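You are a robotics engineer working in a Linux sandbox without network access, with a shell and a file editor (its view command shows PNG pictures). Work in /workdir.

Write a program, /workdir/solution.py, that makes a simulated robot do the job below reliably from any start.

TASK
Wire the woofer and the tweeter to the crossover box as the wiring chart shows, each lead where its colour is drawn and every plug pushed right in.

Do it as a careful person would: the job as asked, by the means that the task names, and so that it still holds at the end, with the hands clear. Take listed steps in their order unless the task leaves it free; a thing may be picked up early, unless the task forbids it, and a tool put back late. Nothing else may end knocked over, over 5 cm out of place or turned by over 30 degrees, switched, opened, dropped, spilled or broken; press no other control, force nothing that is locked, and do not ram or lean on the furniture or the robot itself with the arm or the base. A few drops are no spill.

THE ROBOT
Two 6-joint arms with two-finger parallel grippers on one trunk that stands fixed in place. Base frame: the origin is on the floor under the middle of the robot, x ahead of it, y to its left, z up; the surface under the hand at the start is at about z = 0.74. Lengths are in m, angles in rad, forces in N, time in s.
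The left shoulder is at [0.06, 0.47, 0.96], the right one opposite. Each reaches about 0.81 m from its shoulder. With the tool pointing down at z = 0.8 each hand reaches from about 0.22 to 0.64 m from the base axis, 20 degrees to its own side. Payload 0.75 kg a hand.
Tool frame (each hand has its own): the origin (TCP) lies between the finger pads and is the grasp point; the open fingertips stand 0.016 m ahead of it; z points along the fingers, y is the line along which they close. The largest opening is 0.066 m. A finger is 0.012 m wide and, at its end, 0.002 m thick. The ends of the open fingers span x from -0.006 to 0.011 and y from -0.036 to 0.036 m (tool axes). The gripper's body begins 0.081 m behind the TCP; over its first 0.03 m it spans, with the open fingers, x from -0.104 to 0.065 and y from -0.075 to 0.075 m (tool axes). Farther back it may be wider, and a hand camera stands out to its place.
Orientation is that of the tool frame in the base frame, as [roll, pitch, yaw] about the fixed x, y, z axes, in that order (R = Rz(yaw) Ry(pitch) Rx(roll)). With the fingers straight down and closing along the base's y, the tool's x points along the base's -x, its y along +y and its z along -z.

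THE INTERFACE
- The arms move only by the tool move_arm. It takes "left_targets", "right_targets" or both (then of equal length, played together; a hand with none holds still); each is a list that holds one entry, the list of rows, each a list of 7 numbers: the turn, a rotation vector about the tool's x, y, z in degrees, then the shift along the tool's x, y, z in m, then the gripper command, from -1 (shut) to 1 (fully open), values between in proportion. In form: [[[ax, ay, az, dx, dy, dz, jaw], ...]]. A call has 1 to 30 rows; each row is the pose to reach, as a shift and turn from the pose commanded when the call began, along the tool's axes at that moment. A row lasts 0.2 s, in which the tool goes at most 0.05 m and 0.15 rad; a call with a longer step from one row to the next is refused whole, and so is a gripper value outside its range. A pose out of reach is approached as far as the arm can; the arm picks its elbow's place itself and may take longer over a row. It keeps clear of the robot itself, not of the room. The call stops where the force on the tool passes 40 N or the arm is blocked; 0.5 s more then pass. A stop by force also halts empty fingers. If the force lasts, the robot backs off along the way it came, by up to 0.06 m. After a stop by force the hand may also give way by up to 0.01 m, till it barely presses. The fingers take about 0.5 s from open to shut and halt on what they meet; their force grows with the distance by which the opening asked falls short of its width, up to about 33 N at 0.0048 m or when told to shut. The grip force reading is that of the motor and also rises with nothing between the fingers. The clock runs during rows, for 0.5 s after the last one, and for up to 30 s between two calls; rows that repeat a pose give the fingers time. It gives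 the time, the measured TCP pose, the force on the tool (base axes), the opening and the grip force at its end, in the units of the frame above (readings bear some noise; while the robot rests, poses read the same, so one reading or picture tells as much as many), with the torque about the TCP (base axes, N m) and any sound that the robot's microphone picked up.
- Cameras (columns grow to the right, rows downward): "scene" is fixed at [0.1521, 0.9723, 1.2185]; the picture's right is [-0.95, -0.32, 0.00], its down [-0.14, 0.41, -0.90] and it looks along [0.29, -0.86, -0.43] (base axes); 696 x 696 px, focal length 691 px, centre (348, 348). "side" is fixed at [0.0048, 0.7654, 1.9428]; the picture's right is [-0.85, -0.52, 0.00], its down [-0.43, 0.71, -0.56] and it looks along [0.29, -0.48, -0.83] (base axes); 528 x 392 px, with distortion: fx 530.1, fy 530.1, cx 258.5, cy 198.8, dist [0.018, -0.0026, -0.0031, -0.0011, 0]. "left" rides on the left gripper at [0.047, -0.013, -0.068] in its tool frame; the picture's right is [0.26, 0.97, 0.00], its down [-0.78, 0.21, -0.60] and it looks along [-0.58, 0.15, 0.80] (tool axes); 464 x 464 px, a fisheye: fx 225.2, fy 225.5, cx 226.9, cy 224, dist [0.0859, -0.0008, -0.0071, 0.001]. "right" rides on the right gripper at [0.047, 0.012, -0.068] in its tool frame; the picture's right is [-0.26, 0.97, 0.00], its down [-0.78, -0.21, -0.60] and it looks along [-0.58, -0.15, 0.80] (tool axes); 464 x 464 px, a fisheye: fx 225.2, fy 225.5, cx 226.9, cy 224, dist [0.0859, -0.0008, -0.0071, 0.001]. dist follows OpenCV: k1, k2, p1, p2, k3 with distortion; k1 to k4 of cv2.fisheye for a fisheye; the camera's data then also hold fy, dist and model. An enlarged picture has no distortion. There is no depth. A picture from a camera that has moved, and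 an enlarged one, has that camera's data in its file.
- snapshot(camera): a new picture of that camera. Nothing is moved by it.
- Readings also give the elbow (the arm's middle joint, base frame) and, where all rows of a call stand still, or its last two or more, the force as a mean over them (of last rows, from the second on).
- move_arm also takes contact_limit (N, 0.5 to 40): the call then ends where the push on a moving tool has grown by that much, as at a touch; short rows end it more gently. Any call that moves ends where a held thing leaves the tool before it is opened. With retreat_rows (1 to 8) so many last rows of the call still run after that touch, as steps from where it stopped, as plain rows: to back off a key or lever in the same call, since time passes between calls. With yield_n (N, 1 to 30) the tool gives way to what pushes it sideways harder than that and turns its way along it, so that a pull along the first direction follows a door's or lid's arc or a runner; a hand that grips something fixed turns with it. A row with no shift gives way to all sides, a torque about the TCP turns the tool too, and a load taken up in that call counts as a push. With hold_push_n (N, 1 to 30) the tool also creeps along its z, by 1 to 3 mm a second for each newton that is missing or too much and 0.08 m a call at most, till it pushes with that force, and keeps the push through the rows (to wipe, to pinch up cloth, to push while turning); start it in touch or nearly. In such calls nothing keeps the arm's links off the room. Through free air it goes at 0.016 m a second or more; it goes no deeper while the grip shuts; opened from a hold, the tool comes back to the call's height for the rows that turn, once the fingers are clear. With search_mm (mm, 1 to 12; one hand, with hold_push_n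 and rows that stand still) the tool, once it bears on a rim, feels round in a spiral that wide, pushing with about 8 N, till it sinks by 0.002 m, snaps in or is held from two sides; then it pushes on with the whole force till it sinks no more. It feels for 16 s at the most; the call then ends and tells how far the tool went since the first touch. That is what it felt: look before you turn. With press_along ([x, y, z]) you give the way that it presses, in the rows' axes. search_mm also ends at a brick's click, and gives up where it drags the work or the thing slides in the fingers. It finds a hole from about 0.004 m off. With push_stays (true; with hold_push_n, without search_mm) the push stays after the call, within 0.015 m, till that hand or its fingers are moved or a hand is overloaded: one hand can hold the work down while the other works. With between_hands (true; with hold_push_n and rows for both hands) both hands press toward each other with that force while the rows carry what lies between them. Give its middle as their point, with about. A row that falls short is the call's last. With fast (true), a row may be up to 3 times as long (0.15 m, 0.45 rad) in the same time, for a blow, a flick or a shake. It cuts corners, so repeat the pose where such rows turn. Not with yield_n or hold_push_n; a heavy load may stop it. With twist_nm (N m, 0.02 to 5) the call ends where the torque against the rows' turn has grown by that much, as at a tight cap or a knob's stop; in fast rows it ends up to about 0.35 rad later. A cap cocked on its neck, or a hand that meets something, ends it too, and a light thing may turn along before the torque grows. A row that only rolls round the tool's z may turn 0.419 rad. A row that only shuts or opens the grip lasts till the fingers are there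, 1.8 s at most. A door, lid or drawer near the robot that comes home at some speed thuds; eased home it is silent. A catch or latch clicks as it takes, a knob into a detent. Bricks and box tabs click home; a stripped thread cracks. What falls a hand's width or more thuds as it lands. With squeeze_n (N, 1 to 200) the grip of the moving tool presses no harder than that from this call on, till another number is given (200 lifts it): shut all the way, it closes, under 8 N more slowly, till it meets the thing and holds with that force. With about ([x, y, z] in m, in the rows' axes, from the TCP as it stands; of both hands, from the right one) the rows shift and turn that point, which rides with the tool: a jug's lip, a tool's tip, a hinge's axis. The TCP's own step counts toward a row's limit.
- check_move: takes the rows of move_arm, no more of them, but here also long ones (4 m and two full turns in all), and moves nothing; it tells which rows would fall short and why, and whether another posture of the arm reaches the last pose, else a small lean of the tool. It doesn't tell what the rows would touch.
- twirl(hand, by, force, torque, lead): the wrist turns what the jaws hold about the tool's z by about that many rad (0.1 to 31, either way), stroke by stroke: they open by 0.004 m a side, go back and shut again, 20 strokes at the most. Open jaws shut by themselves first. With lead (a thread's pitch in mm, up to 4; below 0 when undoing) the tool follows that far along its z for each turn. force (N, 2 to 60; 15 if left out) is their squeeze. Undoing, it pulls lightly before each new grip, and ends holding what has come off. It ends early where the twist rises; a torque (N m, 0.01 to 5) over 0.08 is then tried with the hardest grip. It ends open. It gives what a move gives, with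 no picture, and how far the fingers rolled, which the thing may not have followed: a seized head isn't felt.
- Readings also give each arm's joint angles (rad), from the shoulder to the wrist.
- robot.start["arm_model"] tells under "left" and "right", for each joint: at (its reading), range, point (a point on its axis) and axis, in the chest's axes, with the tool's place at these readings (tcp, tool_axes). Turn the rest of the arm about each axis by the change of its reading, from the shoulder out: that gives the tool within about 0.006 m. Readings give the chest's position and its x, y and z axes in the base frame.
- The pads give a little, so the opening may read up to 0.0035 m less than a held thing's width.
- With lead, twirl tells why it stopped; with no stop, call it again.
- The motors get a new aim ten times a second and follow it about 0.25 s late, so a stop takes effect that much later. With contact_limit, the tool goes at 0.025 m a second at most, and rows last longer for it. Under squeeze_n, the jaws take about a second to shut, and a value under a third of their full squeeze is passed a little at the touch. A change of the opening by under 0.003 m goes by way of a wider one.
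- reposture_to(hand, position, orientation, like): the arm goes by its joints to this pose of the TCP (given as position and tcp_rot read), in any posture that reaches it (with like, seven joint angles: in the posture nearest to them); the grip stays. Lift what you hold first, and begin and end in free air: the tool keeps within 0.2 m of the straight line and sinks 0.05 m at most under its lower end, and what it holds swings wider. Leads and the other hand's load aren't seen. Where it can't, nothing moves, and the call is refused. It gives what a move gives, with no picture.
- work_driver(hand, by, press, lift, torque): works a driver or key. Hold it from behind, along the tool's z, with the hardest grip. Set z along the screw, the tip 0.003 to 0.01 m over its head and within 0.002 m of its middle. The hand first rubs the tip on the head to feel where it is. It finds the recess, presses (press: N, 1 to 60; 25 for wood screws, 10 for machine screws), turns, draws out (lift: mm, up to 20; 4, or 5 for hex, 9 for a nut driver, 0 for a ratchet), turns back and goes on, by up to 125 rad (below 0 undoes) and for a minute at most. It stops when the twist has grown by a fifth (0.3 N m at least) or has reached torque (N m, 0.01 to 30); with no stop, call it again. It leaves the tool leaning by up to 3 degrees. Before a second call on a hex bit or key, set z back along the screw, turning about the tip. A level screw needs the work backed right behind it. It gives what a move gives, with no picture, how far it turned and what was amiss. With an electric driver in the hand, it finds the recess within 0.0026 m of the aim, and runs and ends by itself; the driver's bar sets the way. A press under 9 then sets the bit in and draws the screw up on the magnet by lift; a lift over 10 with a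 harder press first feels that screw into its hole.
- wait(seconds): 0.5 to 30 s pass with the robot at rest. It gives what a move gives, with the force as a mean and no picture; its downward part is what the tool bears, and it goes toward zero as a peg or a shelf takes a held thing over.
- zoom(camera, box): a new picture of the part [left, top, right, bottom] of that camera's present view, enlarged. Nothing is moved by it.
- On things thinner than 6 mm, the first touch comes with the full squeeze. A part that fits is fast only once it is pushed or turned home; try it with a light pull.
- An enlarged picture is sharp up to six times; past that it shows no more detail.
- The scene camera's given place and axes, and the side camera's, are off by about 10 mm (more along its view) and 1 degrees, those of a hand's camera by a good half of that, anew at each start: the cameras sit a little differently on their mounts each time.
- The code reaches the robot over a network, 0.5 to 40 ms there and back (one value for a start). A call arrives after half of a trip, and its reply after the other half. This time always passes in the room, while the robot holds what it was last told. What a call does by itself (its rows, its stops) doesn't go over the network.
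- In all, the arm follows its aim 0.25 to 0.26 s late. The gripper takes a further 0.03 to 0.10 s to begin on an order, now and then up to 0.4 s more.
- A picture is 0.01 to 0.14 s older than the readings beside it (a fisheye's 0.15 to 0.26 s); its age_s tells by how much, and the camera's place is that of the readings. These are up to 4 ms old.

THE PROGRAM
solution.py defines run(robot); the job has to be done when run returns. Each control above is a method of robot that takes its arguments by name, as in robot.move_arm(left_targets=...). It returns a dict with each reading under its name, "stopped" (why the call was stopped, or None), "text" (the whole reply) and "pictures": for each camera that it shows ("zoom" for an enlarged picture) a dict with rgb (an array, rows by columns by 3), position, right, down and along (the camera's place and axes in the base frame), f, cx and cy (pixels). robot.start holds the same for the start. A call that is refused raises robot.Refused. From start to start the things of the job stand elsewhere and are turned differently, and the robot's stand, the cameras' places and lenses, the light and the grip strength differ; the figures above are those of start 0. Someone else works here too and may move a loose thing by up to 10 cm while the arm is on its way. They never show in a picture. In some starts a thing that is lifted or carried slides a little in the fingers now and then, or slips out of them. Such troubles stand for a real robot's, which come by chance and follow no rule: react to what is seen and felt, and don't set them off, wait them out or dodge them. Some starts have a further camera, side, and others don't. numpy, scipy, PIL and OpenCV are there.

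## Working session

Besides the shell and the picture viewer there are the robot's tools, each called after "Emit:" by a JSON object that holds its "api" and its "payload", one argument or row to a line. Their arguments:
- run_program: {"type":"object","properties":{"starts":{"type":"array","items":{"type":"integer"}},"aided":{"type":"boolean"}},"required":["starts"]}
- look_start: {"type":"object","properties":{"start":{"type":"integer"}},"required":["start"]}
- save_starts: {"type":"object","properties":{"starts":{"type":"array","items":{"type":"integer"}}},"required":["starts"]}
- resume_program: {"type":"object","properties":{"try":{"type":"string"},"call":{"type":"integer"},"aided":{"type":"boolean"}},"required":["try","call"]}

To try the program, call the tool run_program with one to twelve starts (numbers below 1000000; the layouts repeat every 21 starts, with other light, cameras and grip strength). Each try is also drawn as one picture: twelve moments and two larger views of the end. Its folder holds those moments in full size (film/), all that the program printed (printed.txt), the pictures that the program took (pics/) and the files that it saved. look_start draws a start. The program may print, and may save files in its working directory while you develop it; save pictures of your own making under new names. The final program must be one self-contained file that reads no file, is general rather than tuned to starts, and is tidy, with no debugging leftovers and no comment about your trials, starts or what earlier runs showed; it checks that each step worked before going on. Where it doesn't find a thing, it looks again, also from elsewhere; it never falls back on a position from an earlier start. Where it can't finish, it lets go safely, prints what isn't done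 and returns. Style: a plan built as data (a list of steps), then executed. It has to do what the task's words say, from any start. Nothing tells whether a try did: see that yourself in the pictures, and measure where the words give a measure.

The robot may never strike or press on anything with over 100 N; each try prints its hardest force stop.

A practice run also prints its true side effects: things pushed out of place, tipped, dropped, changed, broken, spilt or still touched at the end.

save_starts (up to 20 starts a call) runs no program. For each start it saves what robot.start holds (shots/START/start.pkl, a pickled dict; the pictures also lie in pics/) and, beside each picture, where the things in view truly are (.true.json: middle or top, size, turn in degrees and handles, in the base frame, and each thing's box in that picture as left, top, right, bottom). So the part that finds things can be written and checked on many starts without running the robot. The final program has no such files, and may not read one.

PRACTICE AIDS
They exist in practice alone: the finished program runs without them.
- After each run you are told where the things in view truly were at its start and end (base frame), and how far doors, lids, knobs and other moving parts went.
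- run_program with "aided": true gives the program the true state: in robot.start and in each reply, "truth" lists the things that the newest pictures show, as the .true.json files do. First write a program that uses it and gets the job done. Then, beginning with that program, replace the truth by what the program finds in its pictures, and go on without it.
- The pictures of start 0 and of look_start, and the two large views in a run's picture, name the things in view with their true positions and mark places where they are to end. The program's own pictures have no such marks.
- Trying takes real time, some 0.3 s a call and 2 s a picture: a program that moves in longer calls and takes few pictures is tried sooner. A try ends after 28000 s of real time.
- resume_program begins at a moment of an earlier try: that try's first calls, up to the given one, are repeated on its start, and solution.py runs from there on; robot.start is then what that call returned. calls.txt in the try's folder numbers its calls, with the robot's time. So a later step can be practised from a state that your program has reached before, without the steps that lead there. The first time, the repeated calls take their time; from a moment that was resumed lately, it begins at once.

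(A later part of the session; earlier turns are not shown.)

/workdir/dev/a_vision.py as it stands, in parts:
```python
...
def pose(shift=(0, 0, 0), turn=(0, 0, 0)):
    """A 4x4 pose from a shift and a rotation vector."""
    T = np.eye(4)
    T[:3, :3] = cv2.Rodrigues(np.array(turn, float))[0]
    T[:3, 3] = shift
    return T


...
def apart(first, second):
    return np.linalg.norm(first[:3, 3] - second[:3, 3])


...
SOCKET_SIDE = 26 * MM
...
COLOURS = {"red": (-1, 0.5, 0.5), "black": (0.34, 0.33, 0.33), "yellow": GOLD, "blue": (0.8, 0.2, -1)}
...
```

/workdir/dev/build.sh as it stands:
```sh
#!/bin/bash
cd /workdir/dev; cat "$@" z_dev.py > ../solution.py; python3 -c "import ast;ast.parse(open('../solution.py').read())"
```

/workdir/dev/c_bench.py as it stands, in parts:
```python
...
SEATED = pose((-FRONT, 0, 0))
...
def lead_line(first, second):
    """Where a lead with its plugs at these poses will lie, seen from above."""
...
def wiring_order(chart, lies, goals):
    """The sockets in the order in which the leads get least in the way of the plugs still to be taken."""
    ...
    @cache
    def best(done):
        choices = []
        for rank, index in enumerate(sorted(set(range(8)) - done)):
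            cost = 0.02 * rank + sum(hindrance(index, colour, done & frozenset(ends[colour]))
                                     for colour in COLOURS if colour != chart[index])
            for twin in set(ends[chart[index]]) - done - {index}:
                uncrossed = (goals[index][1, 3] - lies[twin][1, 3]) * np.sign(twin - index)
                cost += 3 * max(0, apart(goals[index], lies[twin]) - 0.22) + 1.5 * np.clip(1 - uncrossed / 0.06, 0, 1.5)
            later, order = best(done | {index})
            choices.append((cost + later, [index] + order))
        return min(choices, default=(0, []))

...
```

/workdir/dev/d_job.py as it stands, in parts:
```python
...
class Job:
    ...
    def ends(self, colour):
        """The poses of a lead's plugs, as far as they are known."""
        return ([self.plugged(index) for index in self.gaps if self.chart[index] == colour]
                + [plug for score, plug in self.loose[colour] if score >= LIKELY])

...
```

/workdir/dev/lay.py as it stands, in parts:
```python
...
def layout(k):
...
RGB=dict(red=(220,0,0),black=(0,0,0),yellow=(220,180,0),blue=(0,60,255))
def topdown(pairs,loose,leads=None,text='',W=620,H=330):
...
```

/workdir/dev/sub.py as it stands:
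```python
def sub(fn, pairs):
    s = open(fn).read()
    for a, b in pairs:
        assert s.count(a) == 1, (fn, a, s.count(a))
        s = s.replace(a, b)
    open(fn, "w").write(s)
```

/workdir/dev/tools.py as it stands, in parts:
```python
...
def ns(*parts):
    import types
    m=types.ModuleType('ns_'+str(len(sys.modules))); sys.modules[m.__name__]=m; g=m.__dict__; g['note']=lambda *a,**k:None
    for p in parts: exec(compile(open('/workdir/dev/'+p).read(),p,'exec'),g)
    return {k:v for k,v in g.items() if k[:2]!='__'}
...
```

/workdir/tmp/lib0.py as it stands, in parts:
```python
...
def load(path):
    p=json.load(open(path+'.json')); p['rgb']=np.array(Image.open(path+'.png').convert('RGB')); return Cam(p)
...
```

View /workdir/tmp/m.jpg

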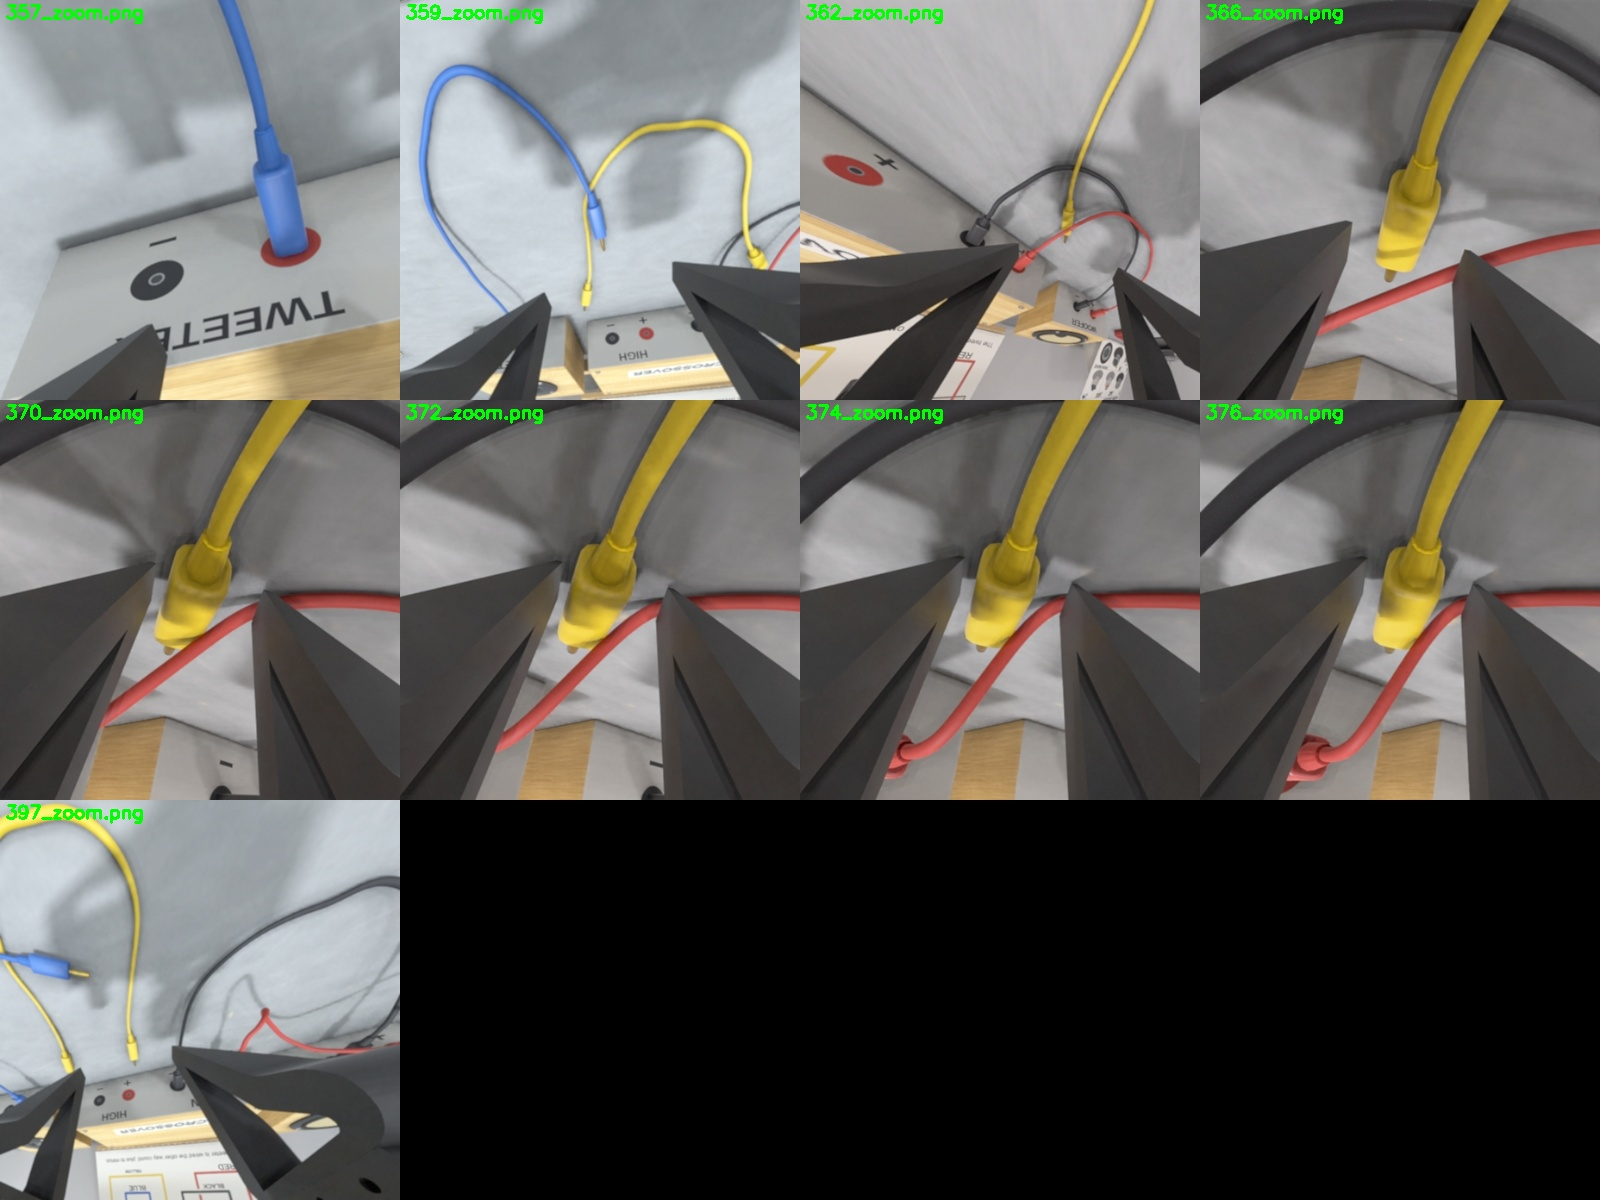

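```bash
cd /workdir; python3 - <<'EOF'
import glob,os
R='/workdir/runs/041_start42012'
fs=[os.path.basename(f) for f in sorted(glob.glob(R+'/pics/*.png')) if not os.path.basename(f).startswith('000')]
cs=[l.split() for l in open(R+'/calls.txt') if l.split()[3] in('zoom','snapshot')]
print(' '.join(f"{c[0]}:{float(c[1]):.0f}:{f[:3]}" for c,f in zip(cs,fs) if 90<float(c[1])<600))
EOF
```

```text
53:97:066 56:99:070 63:105:078 72:112:088 74:114:090 95:138:114 97:141:117 99:145:119 103:152:124 106:154:127 112:159:134 123:167:146 125:170:148 146:193:171 148:196:174 152:202:178 155:204:181 162:210:189 173:219:201 175:222:203 196:245:226 198:247:228 200:252:230 204:257:235 207:260:238 213:264:244 222:273:254 224:275:256 243:296:276 246:303:280 248:306:282 252:311:286 255:314:289 257:315:291 259:316:293 261:318:295 265:323:300 271:337:306 274:340:310 291:365:328 295:371:332 298:373:335 304:378:341 313:386:351 315:388:353 336:412:375 338:415:377 342:420:381 345:422:385 352:428:392 361:435:401 363:438:403 383:460:424 385:463:426 389:469:431 392:471:434 399:477:441 416:490:458 418:493:460 438:515:481 440:517:483 444:522:488 448:526:492 461:540:505 465:545:509 468:548:512 484:565:529 488:572:533 491:574:536 497:579:543 504:585:550 506:588:552
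```

View /workdir/runs/041_start42012/film.png

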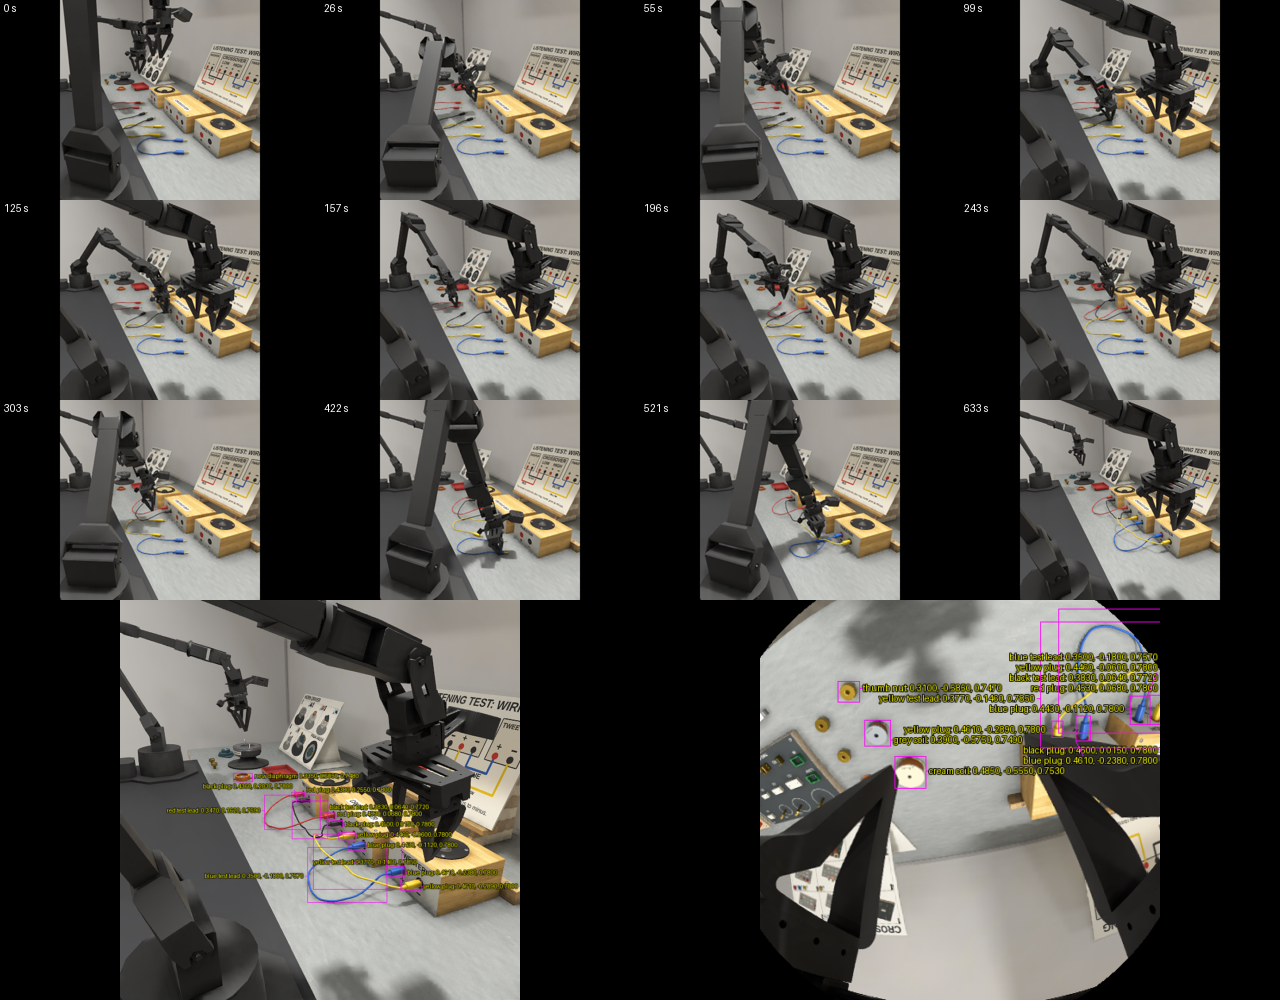

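```bash
cd /workdir; python3 - <<'EOF'
import cv2,numpy as np
R='/workdir/runs/041_start42012/pics/'
ims=[]
for n in (117,119,174,228,230,280,282,286,289,295,300,306):
    im=cv2.resize(cv2.imread(R+f'{n:03d}_zoom.png'),(360,360)); im=(255*(im/255.)**0.7).astype(np.uint8); cv2.putText(im,str(n),(5,18),0,0.6,(0,255,0),2); ims.append(im)
cv2.imwrite('/workdir/tmp/m.jpg',np.vstack([np.hstack(ims[i:i+4]) for i in range(0,12,4)]))
EOF
awk '$1>=255 && $1<=272' runs/041_start42012/calls.txt | tr '\n' ';'
```

```text
255 313.5 s zoom;256 315.1 s move_arm;257 315.1 s zoom;258 316.3 s move_arm;259 316.3 s zoom;260 317.6 s move_arm;261 317.7 s zoom;262 318.8 s move_arm;263 320.7 s move_arm;264 323.1 s move_arm;265 323.1 s zoom;266 328.4 s move_arm;267 333.0 s move_arm;268 334.1 s move_arm;269 335.6 s move_arm;270 337.4 s move_arm;271 337.4 s zoom;272 338.2 s move_arm;
```

View /workdir/tmp/m.jpg

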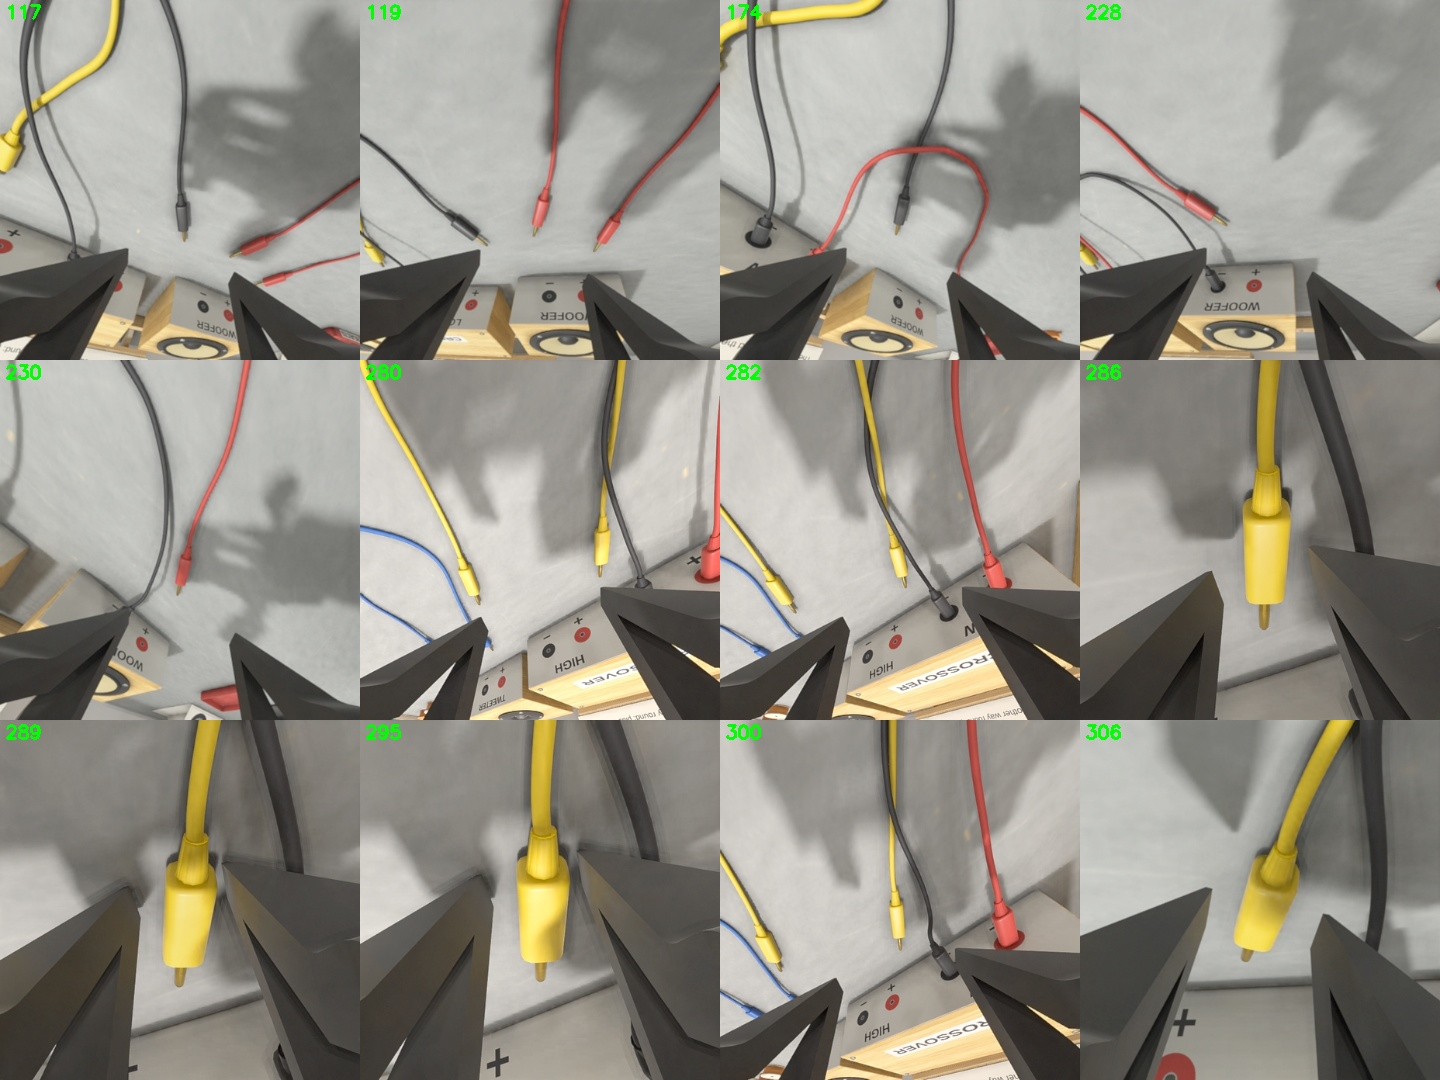

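```bash
cd /workdir/dev; cat lay.py | head -60; cat tools.py | head -40; cat sub.py; grep -l wiring_order t*.py
```

```text
from tools import *
g=ns('a_vision.py'); globals().update(g)
def layout(k):
    things={}
    for f in glob.glob(f'/workdir/shots/{k}/pics/*.true.json'):
        d=json.load(open(f)); d=d if isinstance(d,list) else d.get('things',d)
        for t in d: things[(t['name'],tuple(t.get('centre',t.get('top',[]))))]=t
    T=list(things.values())
    box={t['name'].split()[0]:t for t in T if t['name'].endswith('box') and t['name'].split()[0] in('woofer','crossover','tweeter')}
    pairs=[]
    for n,dy in (('woofer',0),('crossover',0.064),('crossover',-0.064),('tweeter',0)):
        t=box[n]; pairs.append(level([*t['centre'][:2],0.779],(t['yaw']+90)*DEG)@pose((-0.075,dy,0)))
    loose={c:[level([*t['centre'][:2],0.746],(t['yaw']+90)*DEG)@pose((0.011,0,0)) for t in T if t['name']==c+' plug'] for c in COLOURS}
    leads={t['name'].split()[0]:t for t in T if t['name'].endswith('test lead')}
    return pairs,loose,leads,box,T
RGB=dict(red=(220,0,0),black=(0,0,0),yellow=(220,180,0),blue=(0,60,255))
def topdown(pairs,loose,leads=None,text='',W=620,H=330):
    im=np.full((H,W,3),255,np.uint8); k=W/1.15
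    f=lambda p:(int((0.65-p[1])*k),int((0.75-p[0])*k))
    for P,(a,b) in zip(pairs,((.08,-.08),(.066,-.064),(.064,-.066),(.08,-.08))):
        cv2.polylines(im,[np.array([f(p) for p in apply(P,[[0,a,0],[0,b,0],[.15,b,0],[.15,a,0]])])],True,(150,110,40))
    for i,c in enumerate(('red','black','red','black','yellow','blue','blue','yellow')):
        cv2.circle(im,f(apply(pairs[i//2],(0.005,0.026*(1-2*(i%2)),0))),4,RGB[c],-1)
    for c,ps in loose.items():
        for p in ps:
            cv2.line(im,f(apply(p,(0,0,0))),f(apply(p,(-.03,0,0))),RGB[c],6); cv2.line(im,f(apply(p,(0.018,0,0))),f(apply(p,(-.04,0,0))),RGB[c],1)
        if leads and c in leads: cv2.polylines(im,[np.array([f(p) for p in leads[c]['corners']])],True,RGB[c])
    cv2.line(im,f((.15,0)),f((.75,0)),(200,200,200)); cv2.putText(im,text,(4,16),0,.55,(0,0,0),2); cv2.rectangle(im,(0,0),(W-1,H-1),(0,0,0))
    return im
if __name__=='__main__':
    ims=[]
    for k in range(21):
        try:
            pairs,loose,leads,box,T=layout(k); ims.append(topdown(pairs,loose,leads,str(k)))
        except Exception as e: print(k,repr(e)); ims.append(np.zeros((330,620,3),np.uint8))
    Image.fromarray(np.vstack([np.hstack(ims[i:i+3]) for i in range(0,21,3)])).save('/workdir/tmp/m.jpg',quality=85)
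import sys, pickle, json, glob, os
sys.path.insert(0,'/workdir/dev')
from PIL import Image
import numpy as np, cv2
np.set_printoptions(linewidth=200,suppress=True,precision=2)
def loadpic(path):
    p=json.load(open(path+'.json')); p['rgb']=np.array(Image.open(path+'.png').convert('RGB')); return p
def given(p):
    T=np.eye(4); u,_,v=np.linalg.svd(np.array([p['right'],p['down'],p['along']],float).T); T[:3,:3]=u@v; T[:3,3]=p['position']; return T
def montage(ims,cols,size=464,out='/workdir/tmp/m.jpg'):
    o=[]
    for im in ims:
        im=np.clip(im,0,255).astype(np.uint8)
        if im.ndim==2: im=np.dstack([im]*3)
        h,w=im.shape[:2]; k=size/max(h,w)
        im=cv2.resize(im,(int(w*k),int(h*k)),interpolation=cv2.INTER_AREA if k<1 else cv2.INTER_CUBIC)
        c=np.zeros((size,size,3),np.uint8); c[:im.shape[0],:im.shape[1]]=im; o.append(c)
    while len(o)%cols: o.append(np.zeros_like(o[0]))
    Image.fromarray(np.vstack([np.hstack(o[i:i+cols]) for i in range(0,len(o),cols)])).save(out,quality=88)
def draw(view,fits=(),hidden=None,text='',gamma=0.8,k=1):
    im=(255*np.clip(view.rgb/255,0,1)**gamma).astype(np.uint8).copy()
    if k!=1: im=cv2.resize(im,None,fx=k,fy=k,interpolation=cv2.INTER_CUBIC)
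    if hidden is not None:
        cv2.drawContours(im,[(c*k).astype(np.int32) for c in cv2.findContours((hidden>.5).astype(np.uint8),cv2.RETR_LIST,cv2.CHAIN_APPROX_NONE)[0]],-1,(255,0,255),1)
    for f in fits:
        q=view.project(f.points@f.pose[:3,:3].T+f.pose[:3,3])*k
        for p,g,s in zip(q,f.good,f.seen):
            if np.all(np.abs(p)<5000): cv2.circle(im,(int((p[0]-.5)*16),int((p[1]-.5)*16)),14,(0,255,0) if g else (255,128,0) if s else (0,200,255),-1,cv2.LINE_AA,4)
    for i,t in enumerate(text.split('\n')): cv2.putText(im,t,(3,13+14*i),0,0.42,(0,0,0),3); cv2.putText(im,t,(3,13+14*i),0,0.42,(255,255,0),1)
    return im
def loadlog(run):
    L=pickle.load(open(f'/workdir/runs/{run}/log.pkl','rb'))
    return L
def pic_of(e):
    p=dict(e['pic']); p['rgb']=cv2.imdecode(p['rgb'],1); return p
def ns(*parts):
    import types
    m=types.ModuleType('ns_'+str(len(sys.modules))); sys.modules[m.__name__]=m; g=m.__dict__; g['note']=lambda *a,**k:None
    for p in parts: exec(compile(open('/workdir/dev/'+p).read(),p,'exec'),g)
    return {k:v for k,v in g.items() if k[:2]!='__'}
def sub(fn, pairs):
    s = open(fn).read()
    for a, b in pairs:
        assert s.count(a) == 1, (fn, a, s.count(a))
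        s = s.replace(a, b)
    open(fn, "w").write(s)
t54.py
```

```bash
cd /workdir/dev; cat > t90.py <<'EOF'
from lay import *
g=ns('a_vision.py','b_arm.py','c_bench.py'); globals().update(g)
chart=('red','black','red','black','yellow','blue','blue','yellow')
ims=[]
for k in range(21):
    pairs,loose,leads,box,T=layout(k)
    for c in loose:
        ps=sorted(loose[c],key=lambda T:-T[1,3]); loose[c]=[ps[0],ps[-1]]
    lies=[loose[c][chart[:i].count(c)]@pose((-0.015,0,0)) for i,c in enumerate(chart)]
    goals=[pairs[i//2]@pose((0,SOCKET_SIDE*(1-2*(i%2)),0))@SEATED for i in range(8)]
    lines={c:lead_line(*[lies[i] for i in range(8) if chart[i]==c]) for c in COLOURS}
    cs=list(COLOURS)
    d={a[0:3]+'-'+b[0:3]:round(1000*np.linalg.norm(lines[a][:,None]-lines[b][None],axis=2).min()) for i,a in enumerate(cs) for b in cs[i+1:]}
    print(k,wiring_order(chart,lies,goals),{a:b for a,b in d.items() if b<15})
    if k in (1,6,9,12,13,20):
        im=topdown(pairs,loose,None,str(k)); K=620/1.15
        for c,l in lines.items(): cv2.polylines(im,[np.array([(int((0.65-p[1])*K),int((0.75-p[0])*K)) for p in l[:-12]])],False,RGB[c])
        ims.append(im)
Image.fromarray(np.vstack([np.hstack(ims[i:i+2]) for i in range(0,6,2)])).save('/workdir/tmp/m.jpg',quality=85)
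EOF
python3 t90.py
```

```text
0 [1, 3, 2, 0, 4, 7, 5, 6] {}
1 [0, 2, 1, 3, 4, 5, 6, 7] {'red-bla': 1}
2 [3, 1, 2, 0, 4, 5, 6, 7] {}
3 [0, 2, 1, 3, 4, 5, 6, 7] {}
4 [0, 1, 3, 2, 4, 5, 6, 7] {}
5 [3, 2, 1, 0, 4, 5, 6, 7] {}
6 [0, 1, 2, 3, 4, 5, 6, 7] {'red-bla': 0}
7 [1, 3, 2, 0, 5, 6, 7, 4] {}
8 [0, 1, 3, 2, 4, 5, 6, 7] {}
9 [0, 1, 2, 3, 4, 5, 6, 7] {}Traceback (most recent call last):
  File "/workdir/dev/t90.py", line 6, in <module>
    pairs,loose,leads,box,T=layout(k)
                            ~~~~~~^^^
  File "/workdir/dev/lay.py", line 12, in layout
    t=box[n]; pairs.append(level([*t['centre'][:2],0.779],(t['yaw']+90)*DEG)@pose((-0.075,dy,0)))
      ~~~^^^
KeyError: 'crossover'
```

View /workdir/tmp/m.jpg

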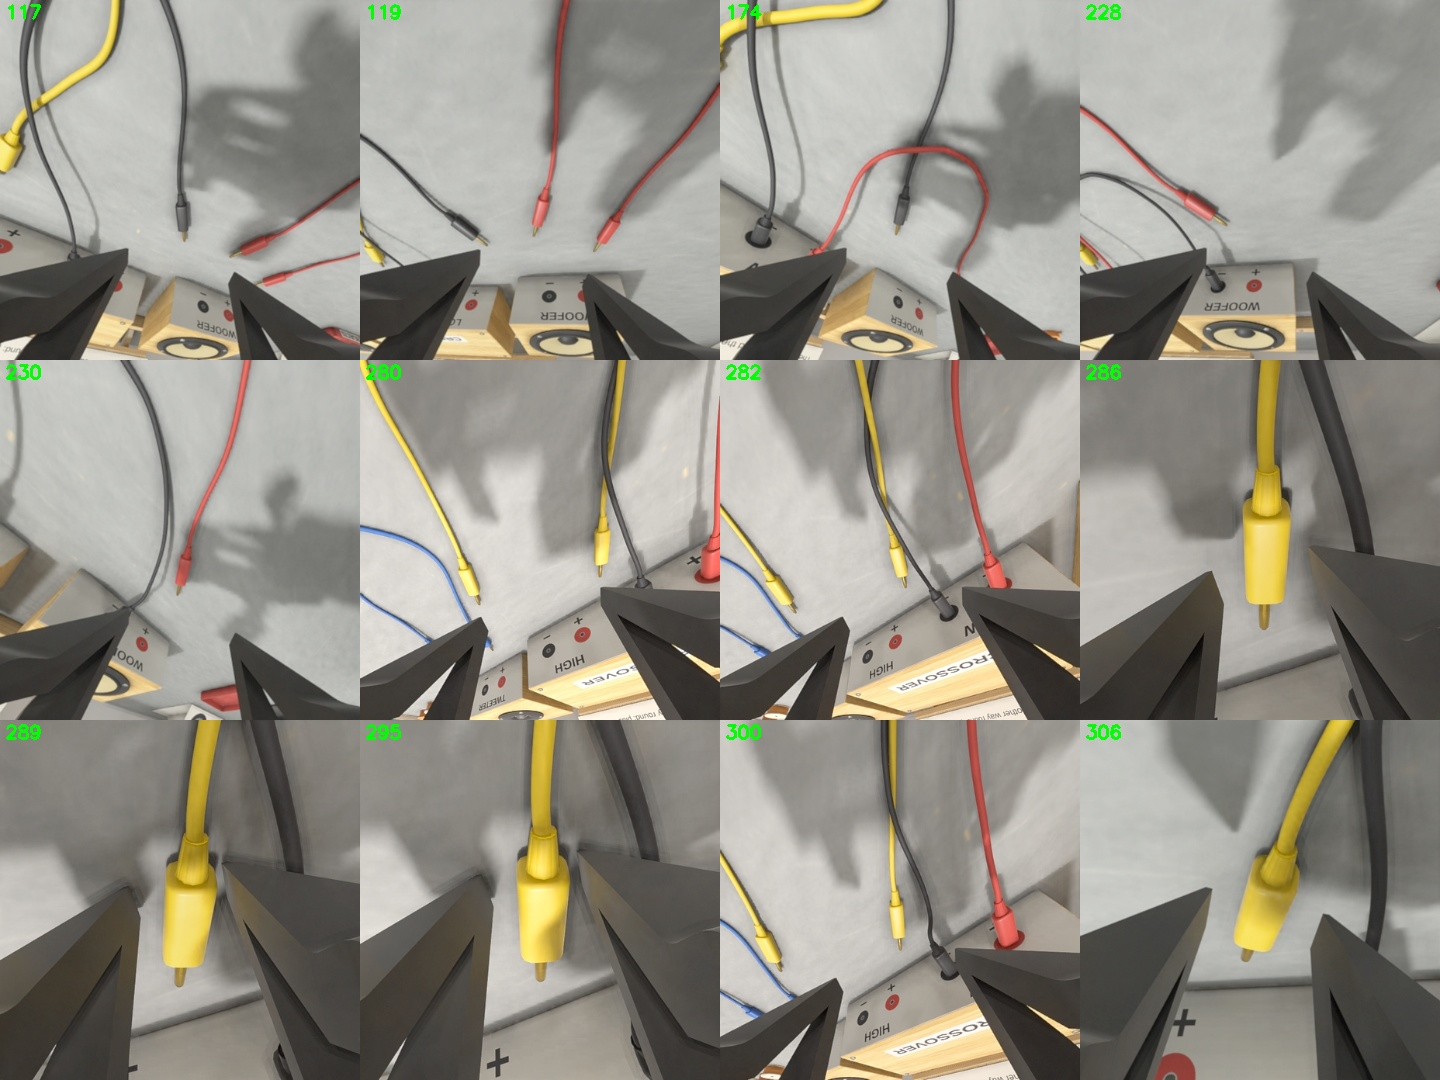

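```bash
cd /workdir/dev; head -20 t54.py; grep -n "DEV" d_job.py | head -40; ls ../runs | tail -70 | tr '\n' ' '
```

```text
"""predicted nearness of each new lead to loose plugs"""
from lay import *
from types import SimpleNamespace as S
import time, types, itertools
m=types.ModuleType('sol'); sys.modules['sol']=m
m.note=lambda *a,**k:None
for p in ('a_vision.py','b_arm.py','c_bench.py','d_job.py'): exec(compile(open('/workdir/dev/'+p).read(),p,'exec'),m.__dict__)
globals().update({k:v for k,v in m.__dict__.items() if k[:2]!='__'})
for k in range(21):
    try: pairs,loose,leads,box,T=layout(k)
    except KeyError: continue
    job=Job(S(start=pickle.load(open(f'/workdir/shots/{k}/start.pkl','rb'))))
    job.pairs=pairs; job.chart=chart=('red','black','red','black','yellow','blue','blue','yellow')
    job.loose={c:[(1,p@pose((-.011,0,0))@pose((-0.004,0,0))) for p in v] for c,v in loose.items()}
    if any(len(v)!=2 for v in loose.values()): continue
    lies=[job.plug_for(i) for i in range(8)]; goals=[job.socket(i)@SEATED for i in range(8)]
    order=wiring_order(chart,lies,goals); at=list(lies); done=set(); out=''
    for i in order:
        at[i]=goals[i]; done.add(i); tw=[j for j in range(8) if j!=i and chart[j]==chart[i]][0]
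        line=lead_line(at[i],at[tw]); t=''
228:        note("pairs", pairs=self.pairs, n=len(sightings), offsets=[a.offsets for a in self.arms])  #DEV
255:        note("plugs", found=[(c, s, f.pose, f.share) for c, s, f in found], fits=[(f.pose, f.points, f.good, f.seen) for _, _, f in found])  #DEV
280:            note("loose", loose=self.loose)  #DEV
314:        note("fit", what="pair", fits=[(fit.pose, fit.points, fit.good, fit.seen)], change=np.r_[(inv(pair) @ fit.pose)[:3, 3], turn_of(inv(pair) @ fit.pose)], share=fit.share, cov=fit.covariance, score=scores.max(), pose=fit.pose, index=own)  #DEV
349:        note("fit", what="gap", fits=[(fit.pose, fit.points, fit.good, fit.seen)], change=fit.change, share=fit.share, index=index)  #DEV
373:        note("down", strain=arm.strain(spot), aside=aside, plug=plug)  #DEV
413:        note("fit", what="follow", fits=[(fit.pose, fit.points, fit.good, fit.seen)], share=fit.share, change=fit.change, pose=fit.pose, colour=colour)  #DEV
433:        note("hold", index=hold.index, cost=hold.cost, side=hold.arm.side, plug=hold.plug, lean=hold.lean, skew=hold.skew, opening=hold.opening, at=plug)  #DEV
461:        note("back", back=back)  #DEV
485:            note("tug", tug=arm.tug, force=arm.force)  #DEV
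500:        note("lay", spot=spot, at=arm.tool @ hold.plug)  #DEV
517:        note("fit", what="hold", fits=[(fit.pose, fit.points, fit.good, fit.seen)], held=inv(arm.tool) @ fit.pose, share=fit.share, cov=fit.covariance, change=fit.change, pose=fit.pose, colour=colour)  #DEV
564:            note("step", what="run", tip=self.tip(), force=arm.force)  #DEV
587:                note("step", what="push", tip=tip, force=load, owed=owed)  #DEV
715:                note("step", what="begin", name=step.name)  #DEV
720:                note("trouble", text=f"{step.name}: {trouble}")  #DEV
725:                    note("trouble", text=f"letting go: {trouble}")  #DEV
034_start1119 034_start1120 034_start1121 034_start1122 034_start1123 034_start1124 035_start1121 035_start453 035_start454 035_start455 035_start456 035_start457 035_start458 035_start459 035_start460 035_start461 036_start1121 036_start462 036_start465 036_start468 036_start471 036_start474 037_start1125 037_start1126 037_start1127 037_start1128 037_start1129 037_start1130 037_start1131 037_start1132 037_start1133 037_start1134 037_start1135 037_start1136 038_start1137 038_start1138 038_start1139 038_start1140 038_start1141 038_start1142 038_start1143 038_start1144 038_start1145 039_start1126 039_start1141 039_start1143 040_start150007 040_start20011 040_start233333 040_start318765 040_start402118 040_start487654 040_start561203 040_start649999 040_start73412 040_start777001 040_start865432 040_start999983 041_start42001 041_start42006 041_start42007 041_start42009 041_start42012 041_start42013 041_start630001 041_start630006 041_start630007 041_start630009 041_start630012 041_start630013 
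```

```bash
cd /workdir/dev; cat > t91.py <<'EOF'
"""collects, for each layout, the bench as the program saw it"""
from tools import *
out={}
for run in sorted(glob.glob('/workdir/runs/*'))[::-1]:
    k=int(run.split('start')[1].split('_')[0])%21 if 'start' in run else None
    if k is None or k in out or not os.path.exists(run+'/log.pkl'): continue
    L=pickle.load(open(run+'/log.pkl','rb'))
    p=[e for e in L if e['kind']=='pairs']; 
    if not p: continue
    first=[e['call'] for e in L if e['kind']=='down']
    l=[e for e in L if e['kind']=='loose' and (not first or e['call']<=first[0])]
    if l and all(len(v)==2 for v in l[-1]['loose'].values()): out[k]=(p[0]['pairs'],l[-1]['loose'],os.path.basename(run))
    if len(out)==21: break
pickle.dump(out,open('/workdir/tmp/benches.pkl','wb')); print({k:v[2] for k,v in sorted(out.items())})
EOF
python3 t91.py
cat > t90.py <<'EOF'
from lay import *
g=ns('a_vision.py','b_arm.py','c_bench.py'); globals().update(g)
chart=('red','black','red','black','yellow','blue','blue','yellow')
ims=[]; B=pickle.load(open('/workdir/tmp/benches.pkl','rb'))
for k in range(21):
    pairs,loose,_=B[k]
    loose={c:sorted((p for _,p in v),key=lambda T:-T[1,3]) for c,v in loose.items()}
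    lies=[loose[c][chart[:i].count(c)] for i,c in enumerate(chart)]
    goals=[pairs[i//2]@pose((0,SOCKET_SIDE*(1-2*(i%2)),0))@SEATED for i in range(8)]
    lines={c:lead_line(*[lies[i] for i in range(8) if chart[i]==c]) for c in COLOURS}
    cs=list(COLOURS)
    d={a[0:3]+'-'+b[0:3]:round(1000*np.linalg.norm(lines[a][:,None]-lines[b][None],axis=2).min()) for i,a in enumerate(cs) for b in cs[i+1:]}
    print(k,''.join(map(str,wiring_order(chart,lies,goals))),{a:b for a,b in d.items() if b<15})
    if k in (1,6,9,12,13,20):
        im=topdown(pairs,{c:[p@pose((.015,0,0)) for p in v] for c,v in loose.items()},None,str(k)); K=620/1.15
        for c,l in lines.items(): cv2.polylines(im,[np.array([(int((0.65-p[1])*K),int((0.75-p[0])*K)) for p in l[:-12]])],False,RGB[c])
        ims.append(im)
Image.fromarray(np.vstack([np.hstack(ims[i:i+2]) for i in range(0,6,2)])).save('/workdir/tmp/m.jpg',quality=85)
EOF
python3 t90.py
```

```text
{0: '036_start462', 1: '033_start421', 2: '032_start401', 3: '036_start465', 4: '032_start403', 5: '032_start404', 6: '036_start468', 7: '039_start1141', 8: '036_start1121', 9: '039_start1143', 10: '033_start430', 11: '017_start53', 12: '036_start474', 13: '039_start1126', 14: '035_start455', 15: '035_start456', 16: '035_start457', 17: '035_start458', 18: '035_start459', 19: '035_start460', 20: '035_start461'}
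0 13204756 {}
1 02134567 {'red-bla': 1}
2 31204567 {}
3 02134567 {}
4 01324567 {}
5 32104567 {}
6 01234567 {'red-bla': 1}
7 13205674 {}
8 01324567 {}
9 01234756 {}
10 32104675 {'red-bla': 2}
11 12034567 {'yel-blu': 1}
12 32104675 {'bla-yel': 12}
13 01326475 {'yel-blu': 3}
14 01325647 {'yel-blu': 1}
15 20134567 {'bla-yel': 13}
16 01324567 {}
17 03214567 {}
18 13204567 {'bla-yel': 2}
19 32014567 {}
20 03124756 {}
```

View /workdir/tmp/m.jpg

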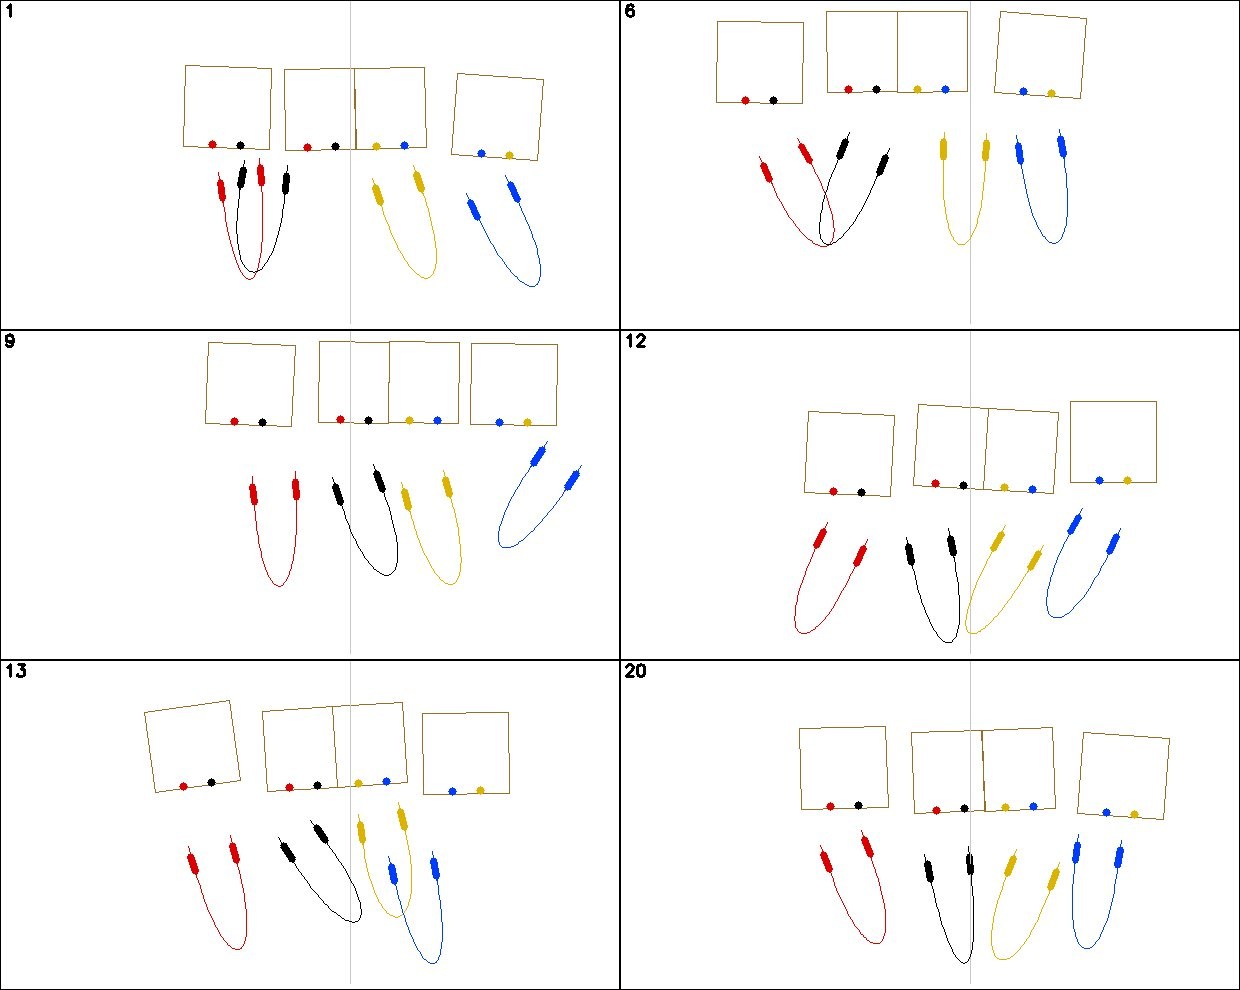

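```bash
cd /workdir/dev; diff -q a_vision.py old/036/a_vision.py; diff -q b_arm.py old/036/b_arm.py; diff -q c_bench.py old/036/c_bench.py; diff -q d_job.py old/036/d_job.py
python3 t90.py > /workdir/tmp/o0.txt
python3 - <<'EOF'
from sub import sub
sub('c_bench.py',[('''    @cache
    def best(done):
''','''    @cache
    def drags(index):
        """For each lead that may be hooked in this socket's own: its nearer plug, and how far that would be dragged."""
        lines = {colour: lead_line(*(lies[end] for end in ends[colour])) for colour in COLOURS}
        own = lines.pop(chart[index])[:, None]
        hooked = [colour for colour, line in lines.items() if np.linalg.norm(line - own, axis=2).min() < 0.025]
        nearer = [min(ends[colour], key=lambda end: apart(lies[end], lies[index])) for colour in hooked]
        return {end: abs(goals[index] - lies[end])[1, 3] - abs(lies[index] - lies[end])[1, 3] for end in nearer}

    @cache
    def best(done):
'''),('''            for twin in set(ends[chart[index]]) - done - {index}:
''','''            cost += sum(10 * max(0, way - 0.04) for end, way in drags(index).items() if end not in done)
            for twin in set(ends[chart[index]]) - done - {index}:
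''')])
EOF
sed -i 's/if b<15/if b<30/' t90.py; python3 t90.py > /workdir/tmp/o1.txt; paste <(cut -d' ' -f1,2 /workdir/tmp/o0.txt) <(cut -d' ' -f2- /workdir/tmp/o1.txt)
```

```text
0 13204756	13204756 {}
1 02134567	02134567 {'red-bla': 1}
2 31204567	31204567 {}
3 02134567	02341567 {'bla-yel': 20}
4 01324567	01324567 {}
5 32104567	32104567 {}
6 01234567	01234567 {'red-bla': 1}
7 13205674	13205674 {}
8 01324567	01324567 {'yel-blu': 19}
9 01234756	01234756 {}
10 32104675	32104675 {'red-bla': 2}
11 12034567	12034567 {'yel-blu': 1}
12 32104675	43210675 {'bla-yel': 12}
13 01326475	01325647 {'yel-blu': 3}
14 01325647	01325647 {'yel-blu': 1}
15 20134567	20341567 {'bla-yel': 13}
16 01324567	01324567 {}
17 03214567	03214567 {}
18 13204567	34120567 {'bla-yel': 2}
19 32014567	32014567 {}
20 03124756	03124756 {}
```

```bash
cd /workdir/dev; sed -i 's/if b<30/if b<70/' t90.py; sed -i 's/axis=2).min() < 0.025\]/axis=2).min() < 0.05]/' c_bench.py; python3 t90.py > /workdir/tmp/o1.txt; paste <(cut -d' ' -f1,2 /workdir/tmp/o0.txt) <(cut -d' ' -f2- /workdir/tmp/o1.txt)
python3 - <<'EOF'
import cv2,numpy as np,glob
fs=sorted(glob.glob('/workdir/runs/041_start630013/film/*.png'))
ims=[cv2.resize(cv2.imread(fs[k])[200:400,120:360],(480,400),interpolation=cv2.INTER_CUBIC) for k in (5,6,7)]
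cv2.imwrite('/workdir/tmp/f.jpg',np.hstack(ims))
EOF
```

```text
0 13204756	41320756 {'bla-yel': 49}
1 02134567	02134567 {'red-bla': 1}
2 31204567	34120567 {'bla-yel': 43, 'yel-blu': 38}
3 02134567	02341567 {'red-bla': 59, 'bla-yel': 20, 'yel-blu': 47}
4 01324567	03412567 {'bla-yel': 42, 'yel-blu': 59}
5 32104567	32104567 {}
6 01234567	01234567 {'red-bla': 1, 'yel-blu': 57}
7 13205674	13205674 {'bla-yel': 53}
8 01324567	01324567 {'yel-blu': 19}
9 01234756	04123756 {'bla-yel': 35}
10 32104675	32104675 {'red-bla': 2, 'yel-blu': 50}
11 12034567	12034567 {'yel-blu': 1}
12 32104675	43210675 {'bla-yel': 12, 'yel-blu': 35}
13 01326475	03256417 {'bla-yel': 32, 'yel-blu': 3}
14 01325647	01325647 {'red-bla': 60, 'yel-blu': 1}
15 20134567	20341567 {'bla-yel': 13}
16 01324567	01324567 {'red-bla': 63}
17 03214567	03214567 {'red-bla': 65}
18 13204567	34120567 {'bla-yel': 2}
19 32014567	32014567 {'red-bla': 61, 'yel-blu': 63}
20 03124756	03412567 {'bla-yel': 34, 'yel-blu': 31}
```

View /workdir/tmp/f.jpg

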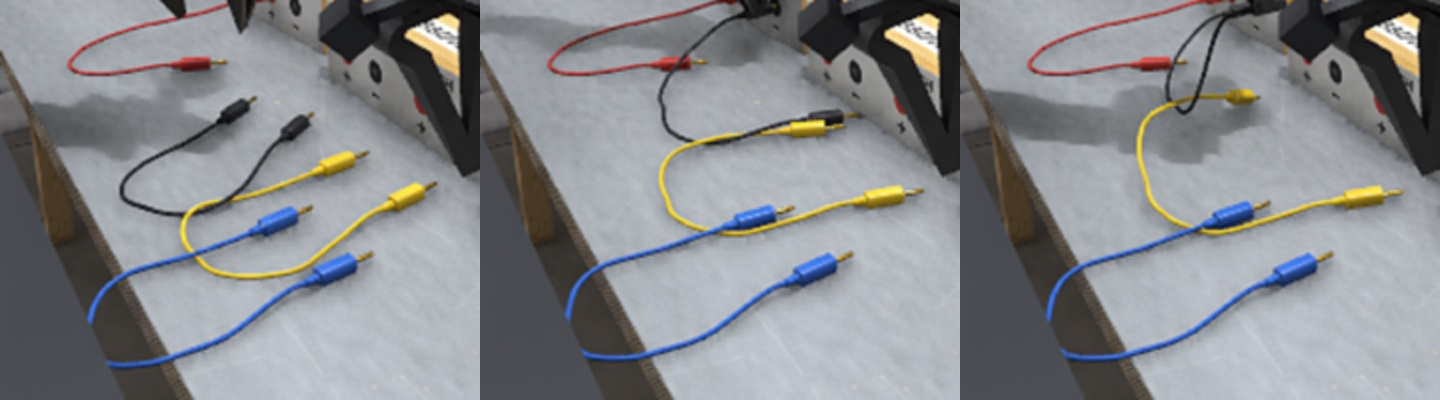

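```bash
cd /workdir/dev; cp old/036/c_bench.py c_bench.py; cat > x_link.py <<'EOF'


def wiring_order(chart, lies, goals):
    return [3, 4, 0, 1, 2, 6, 5, 7]
EOF
./build.sh a_vision.py b_arm.py c_bench.py d_job.py x_link.py
```

```text
(no output)
```

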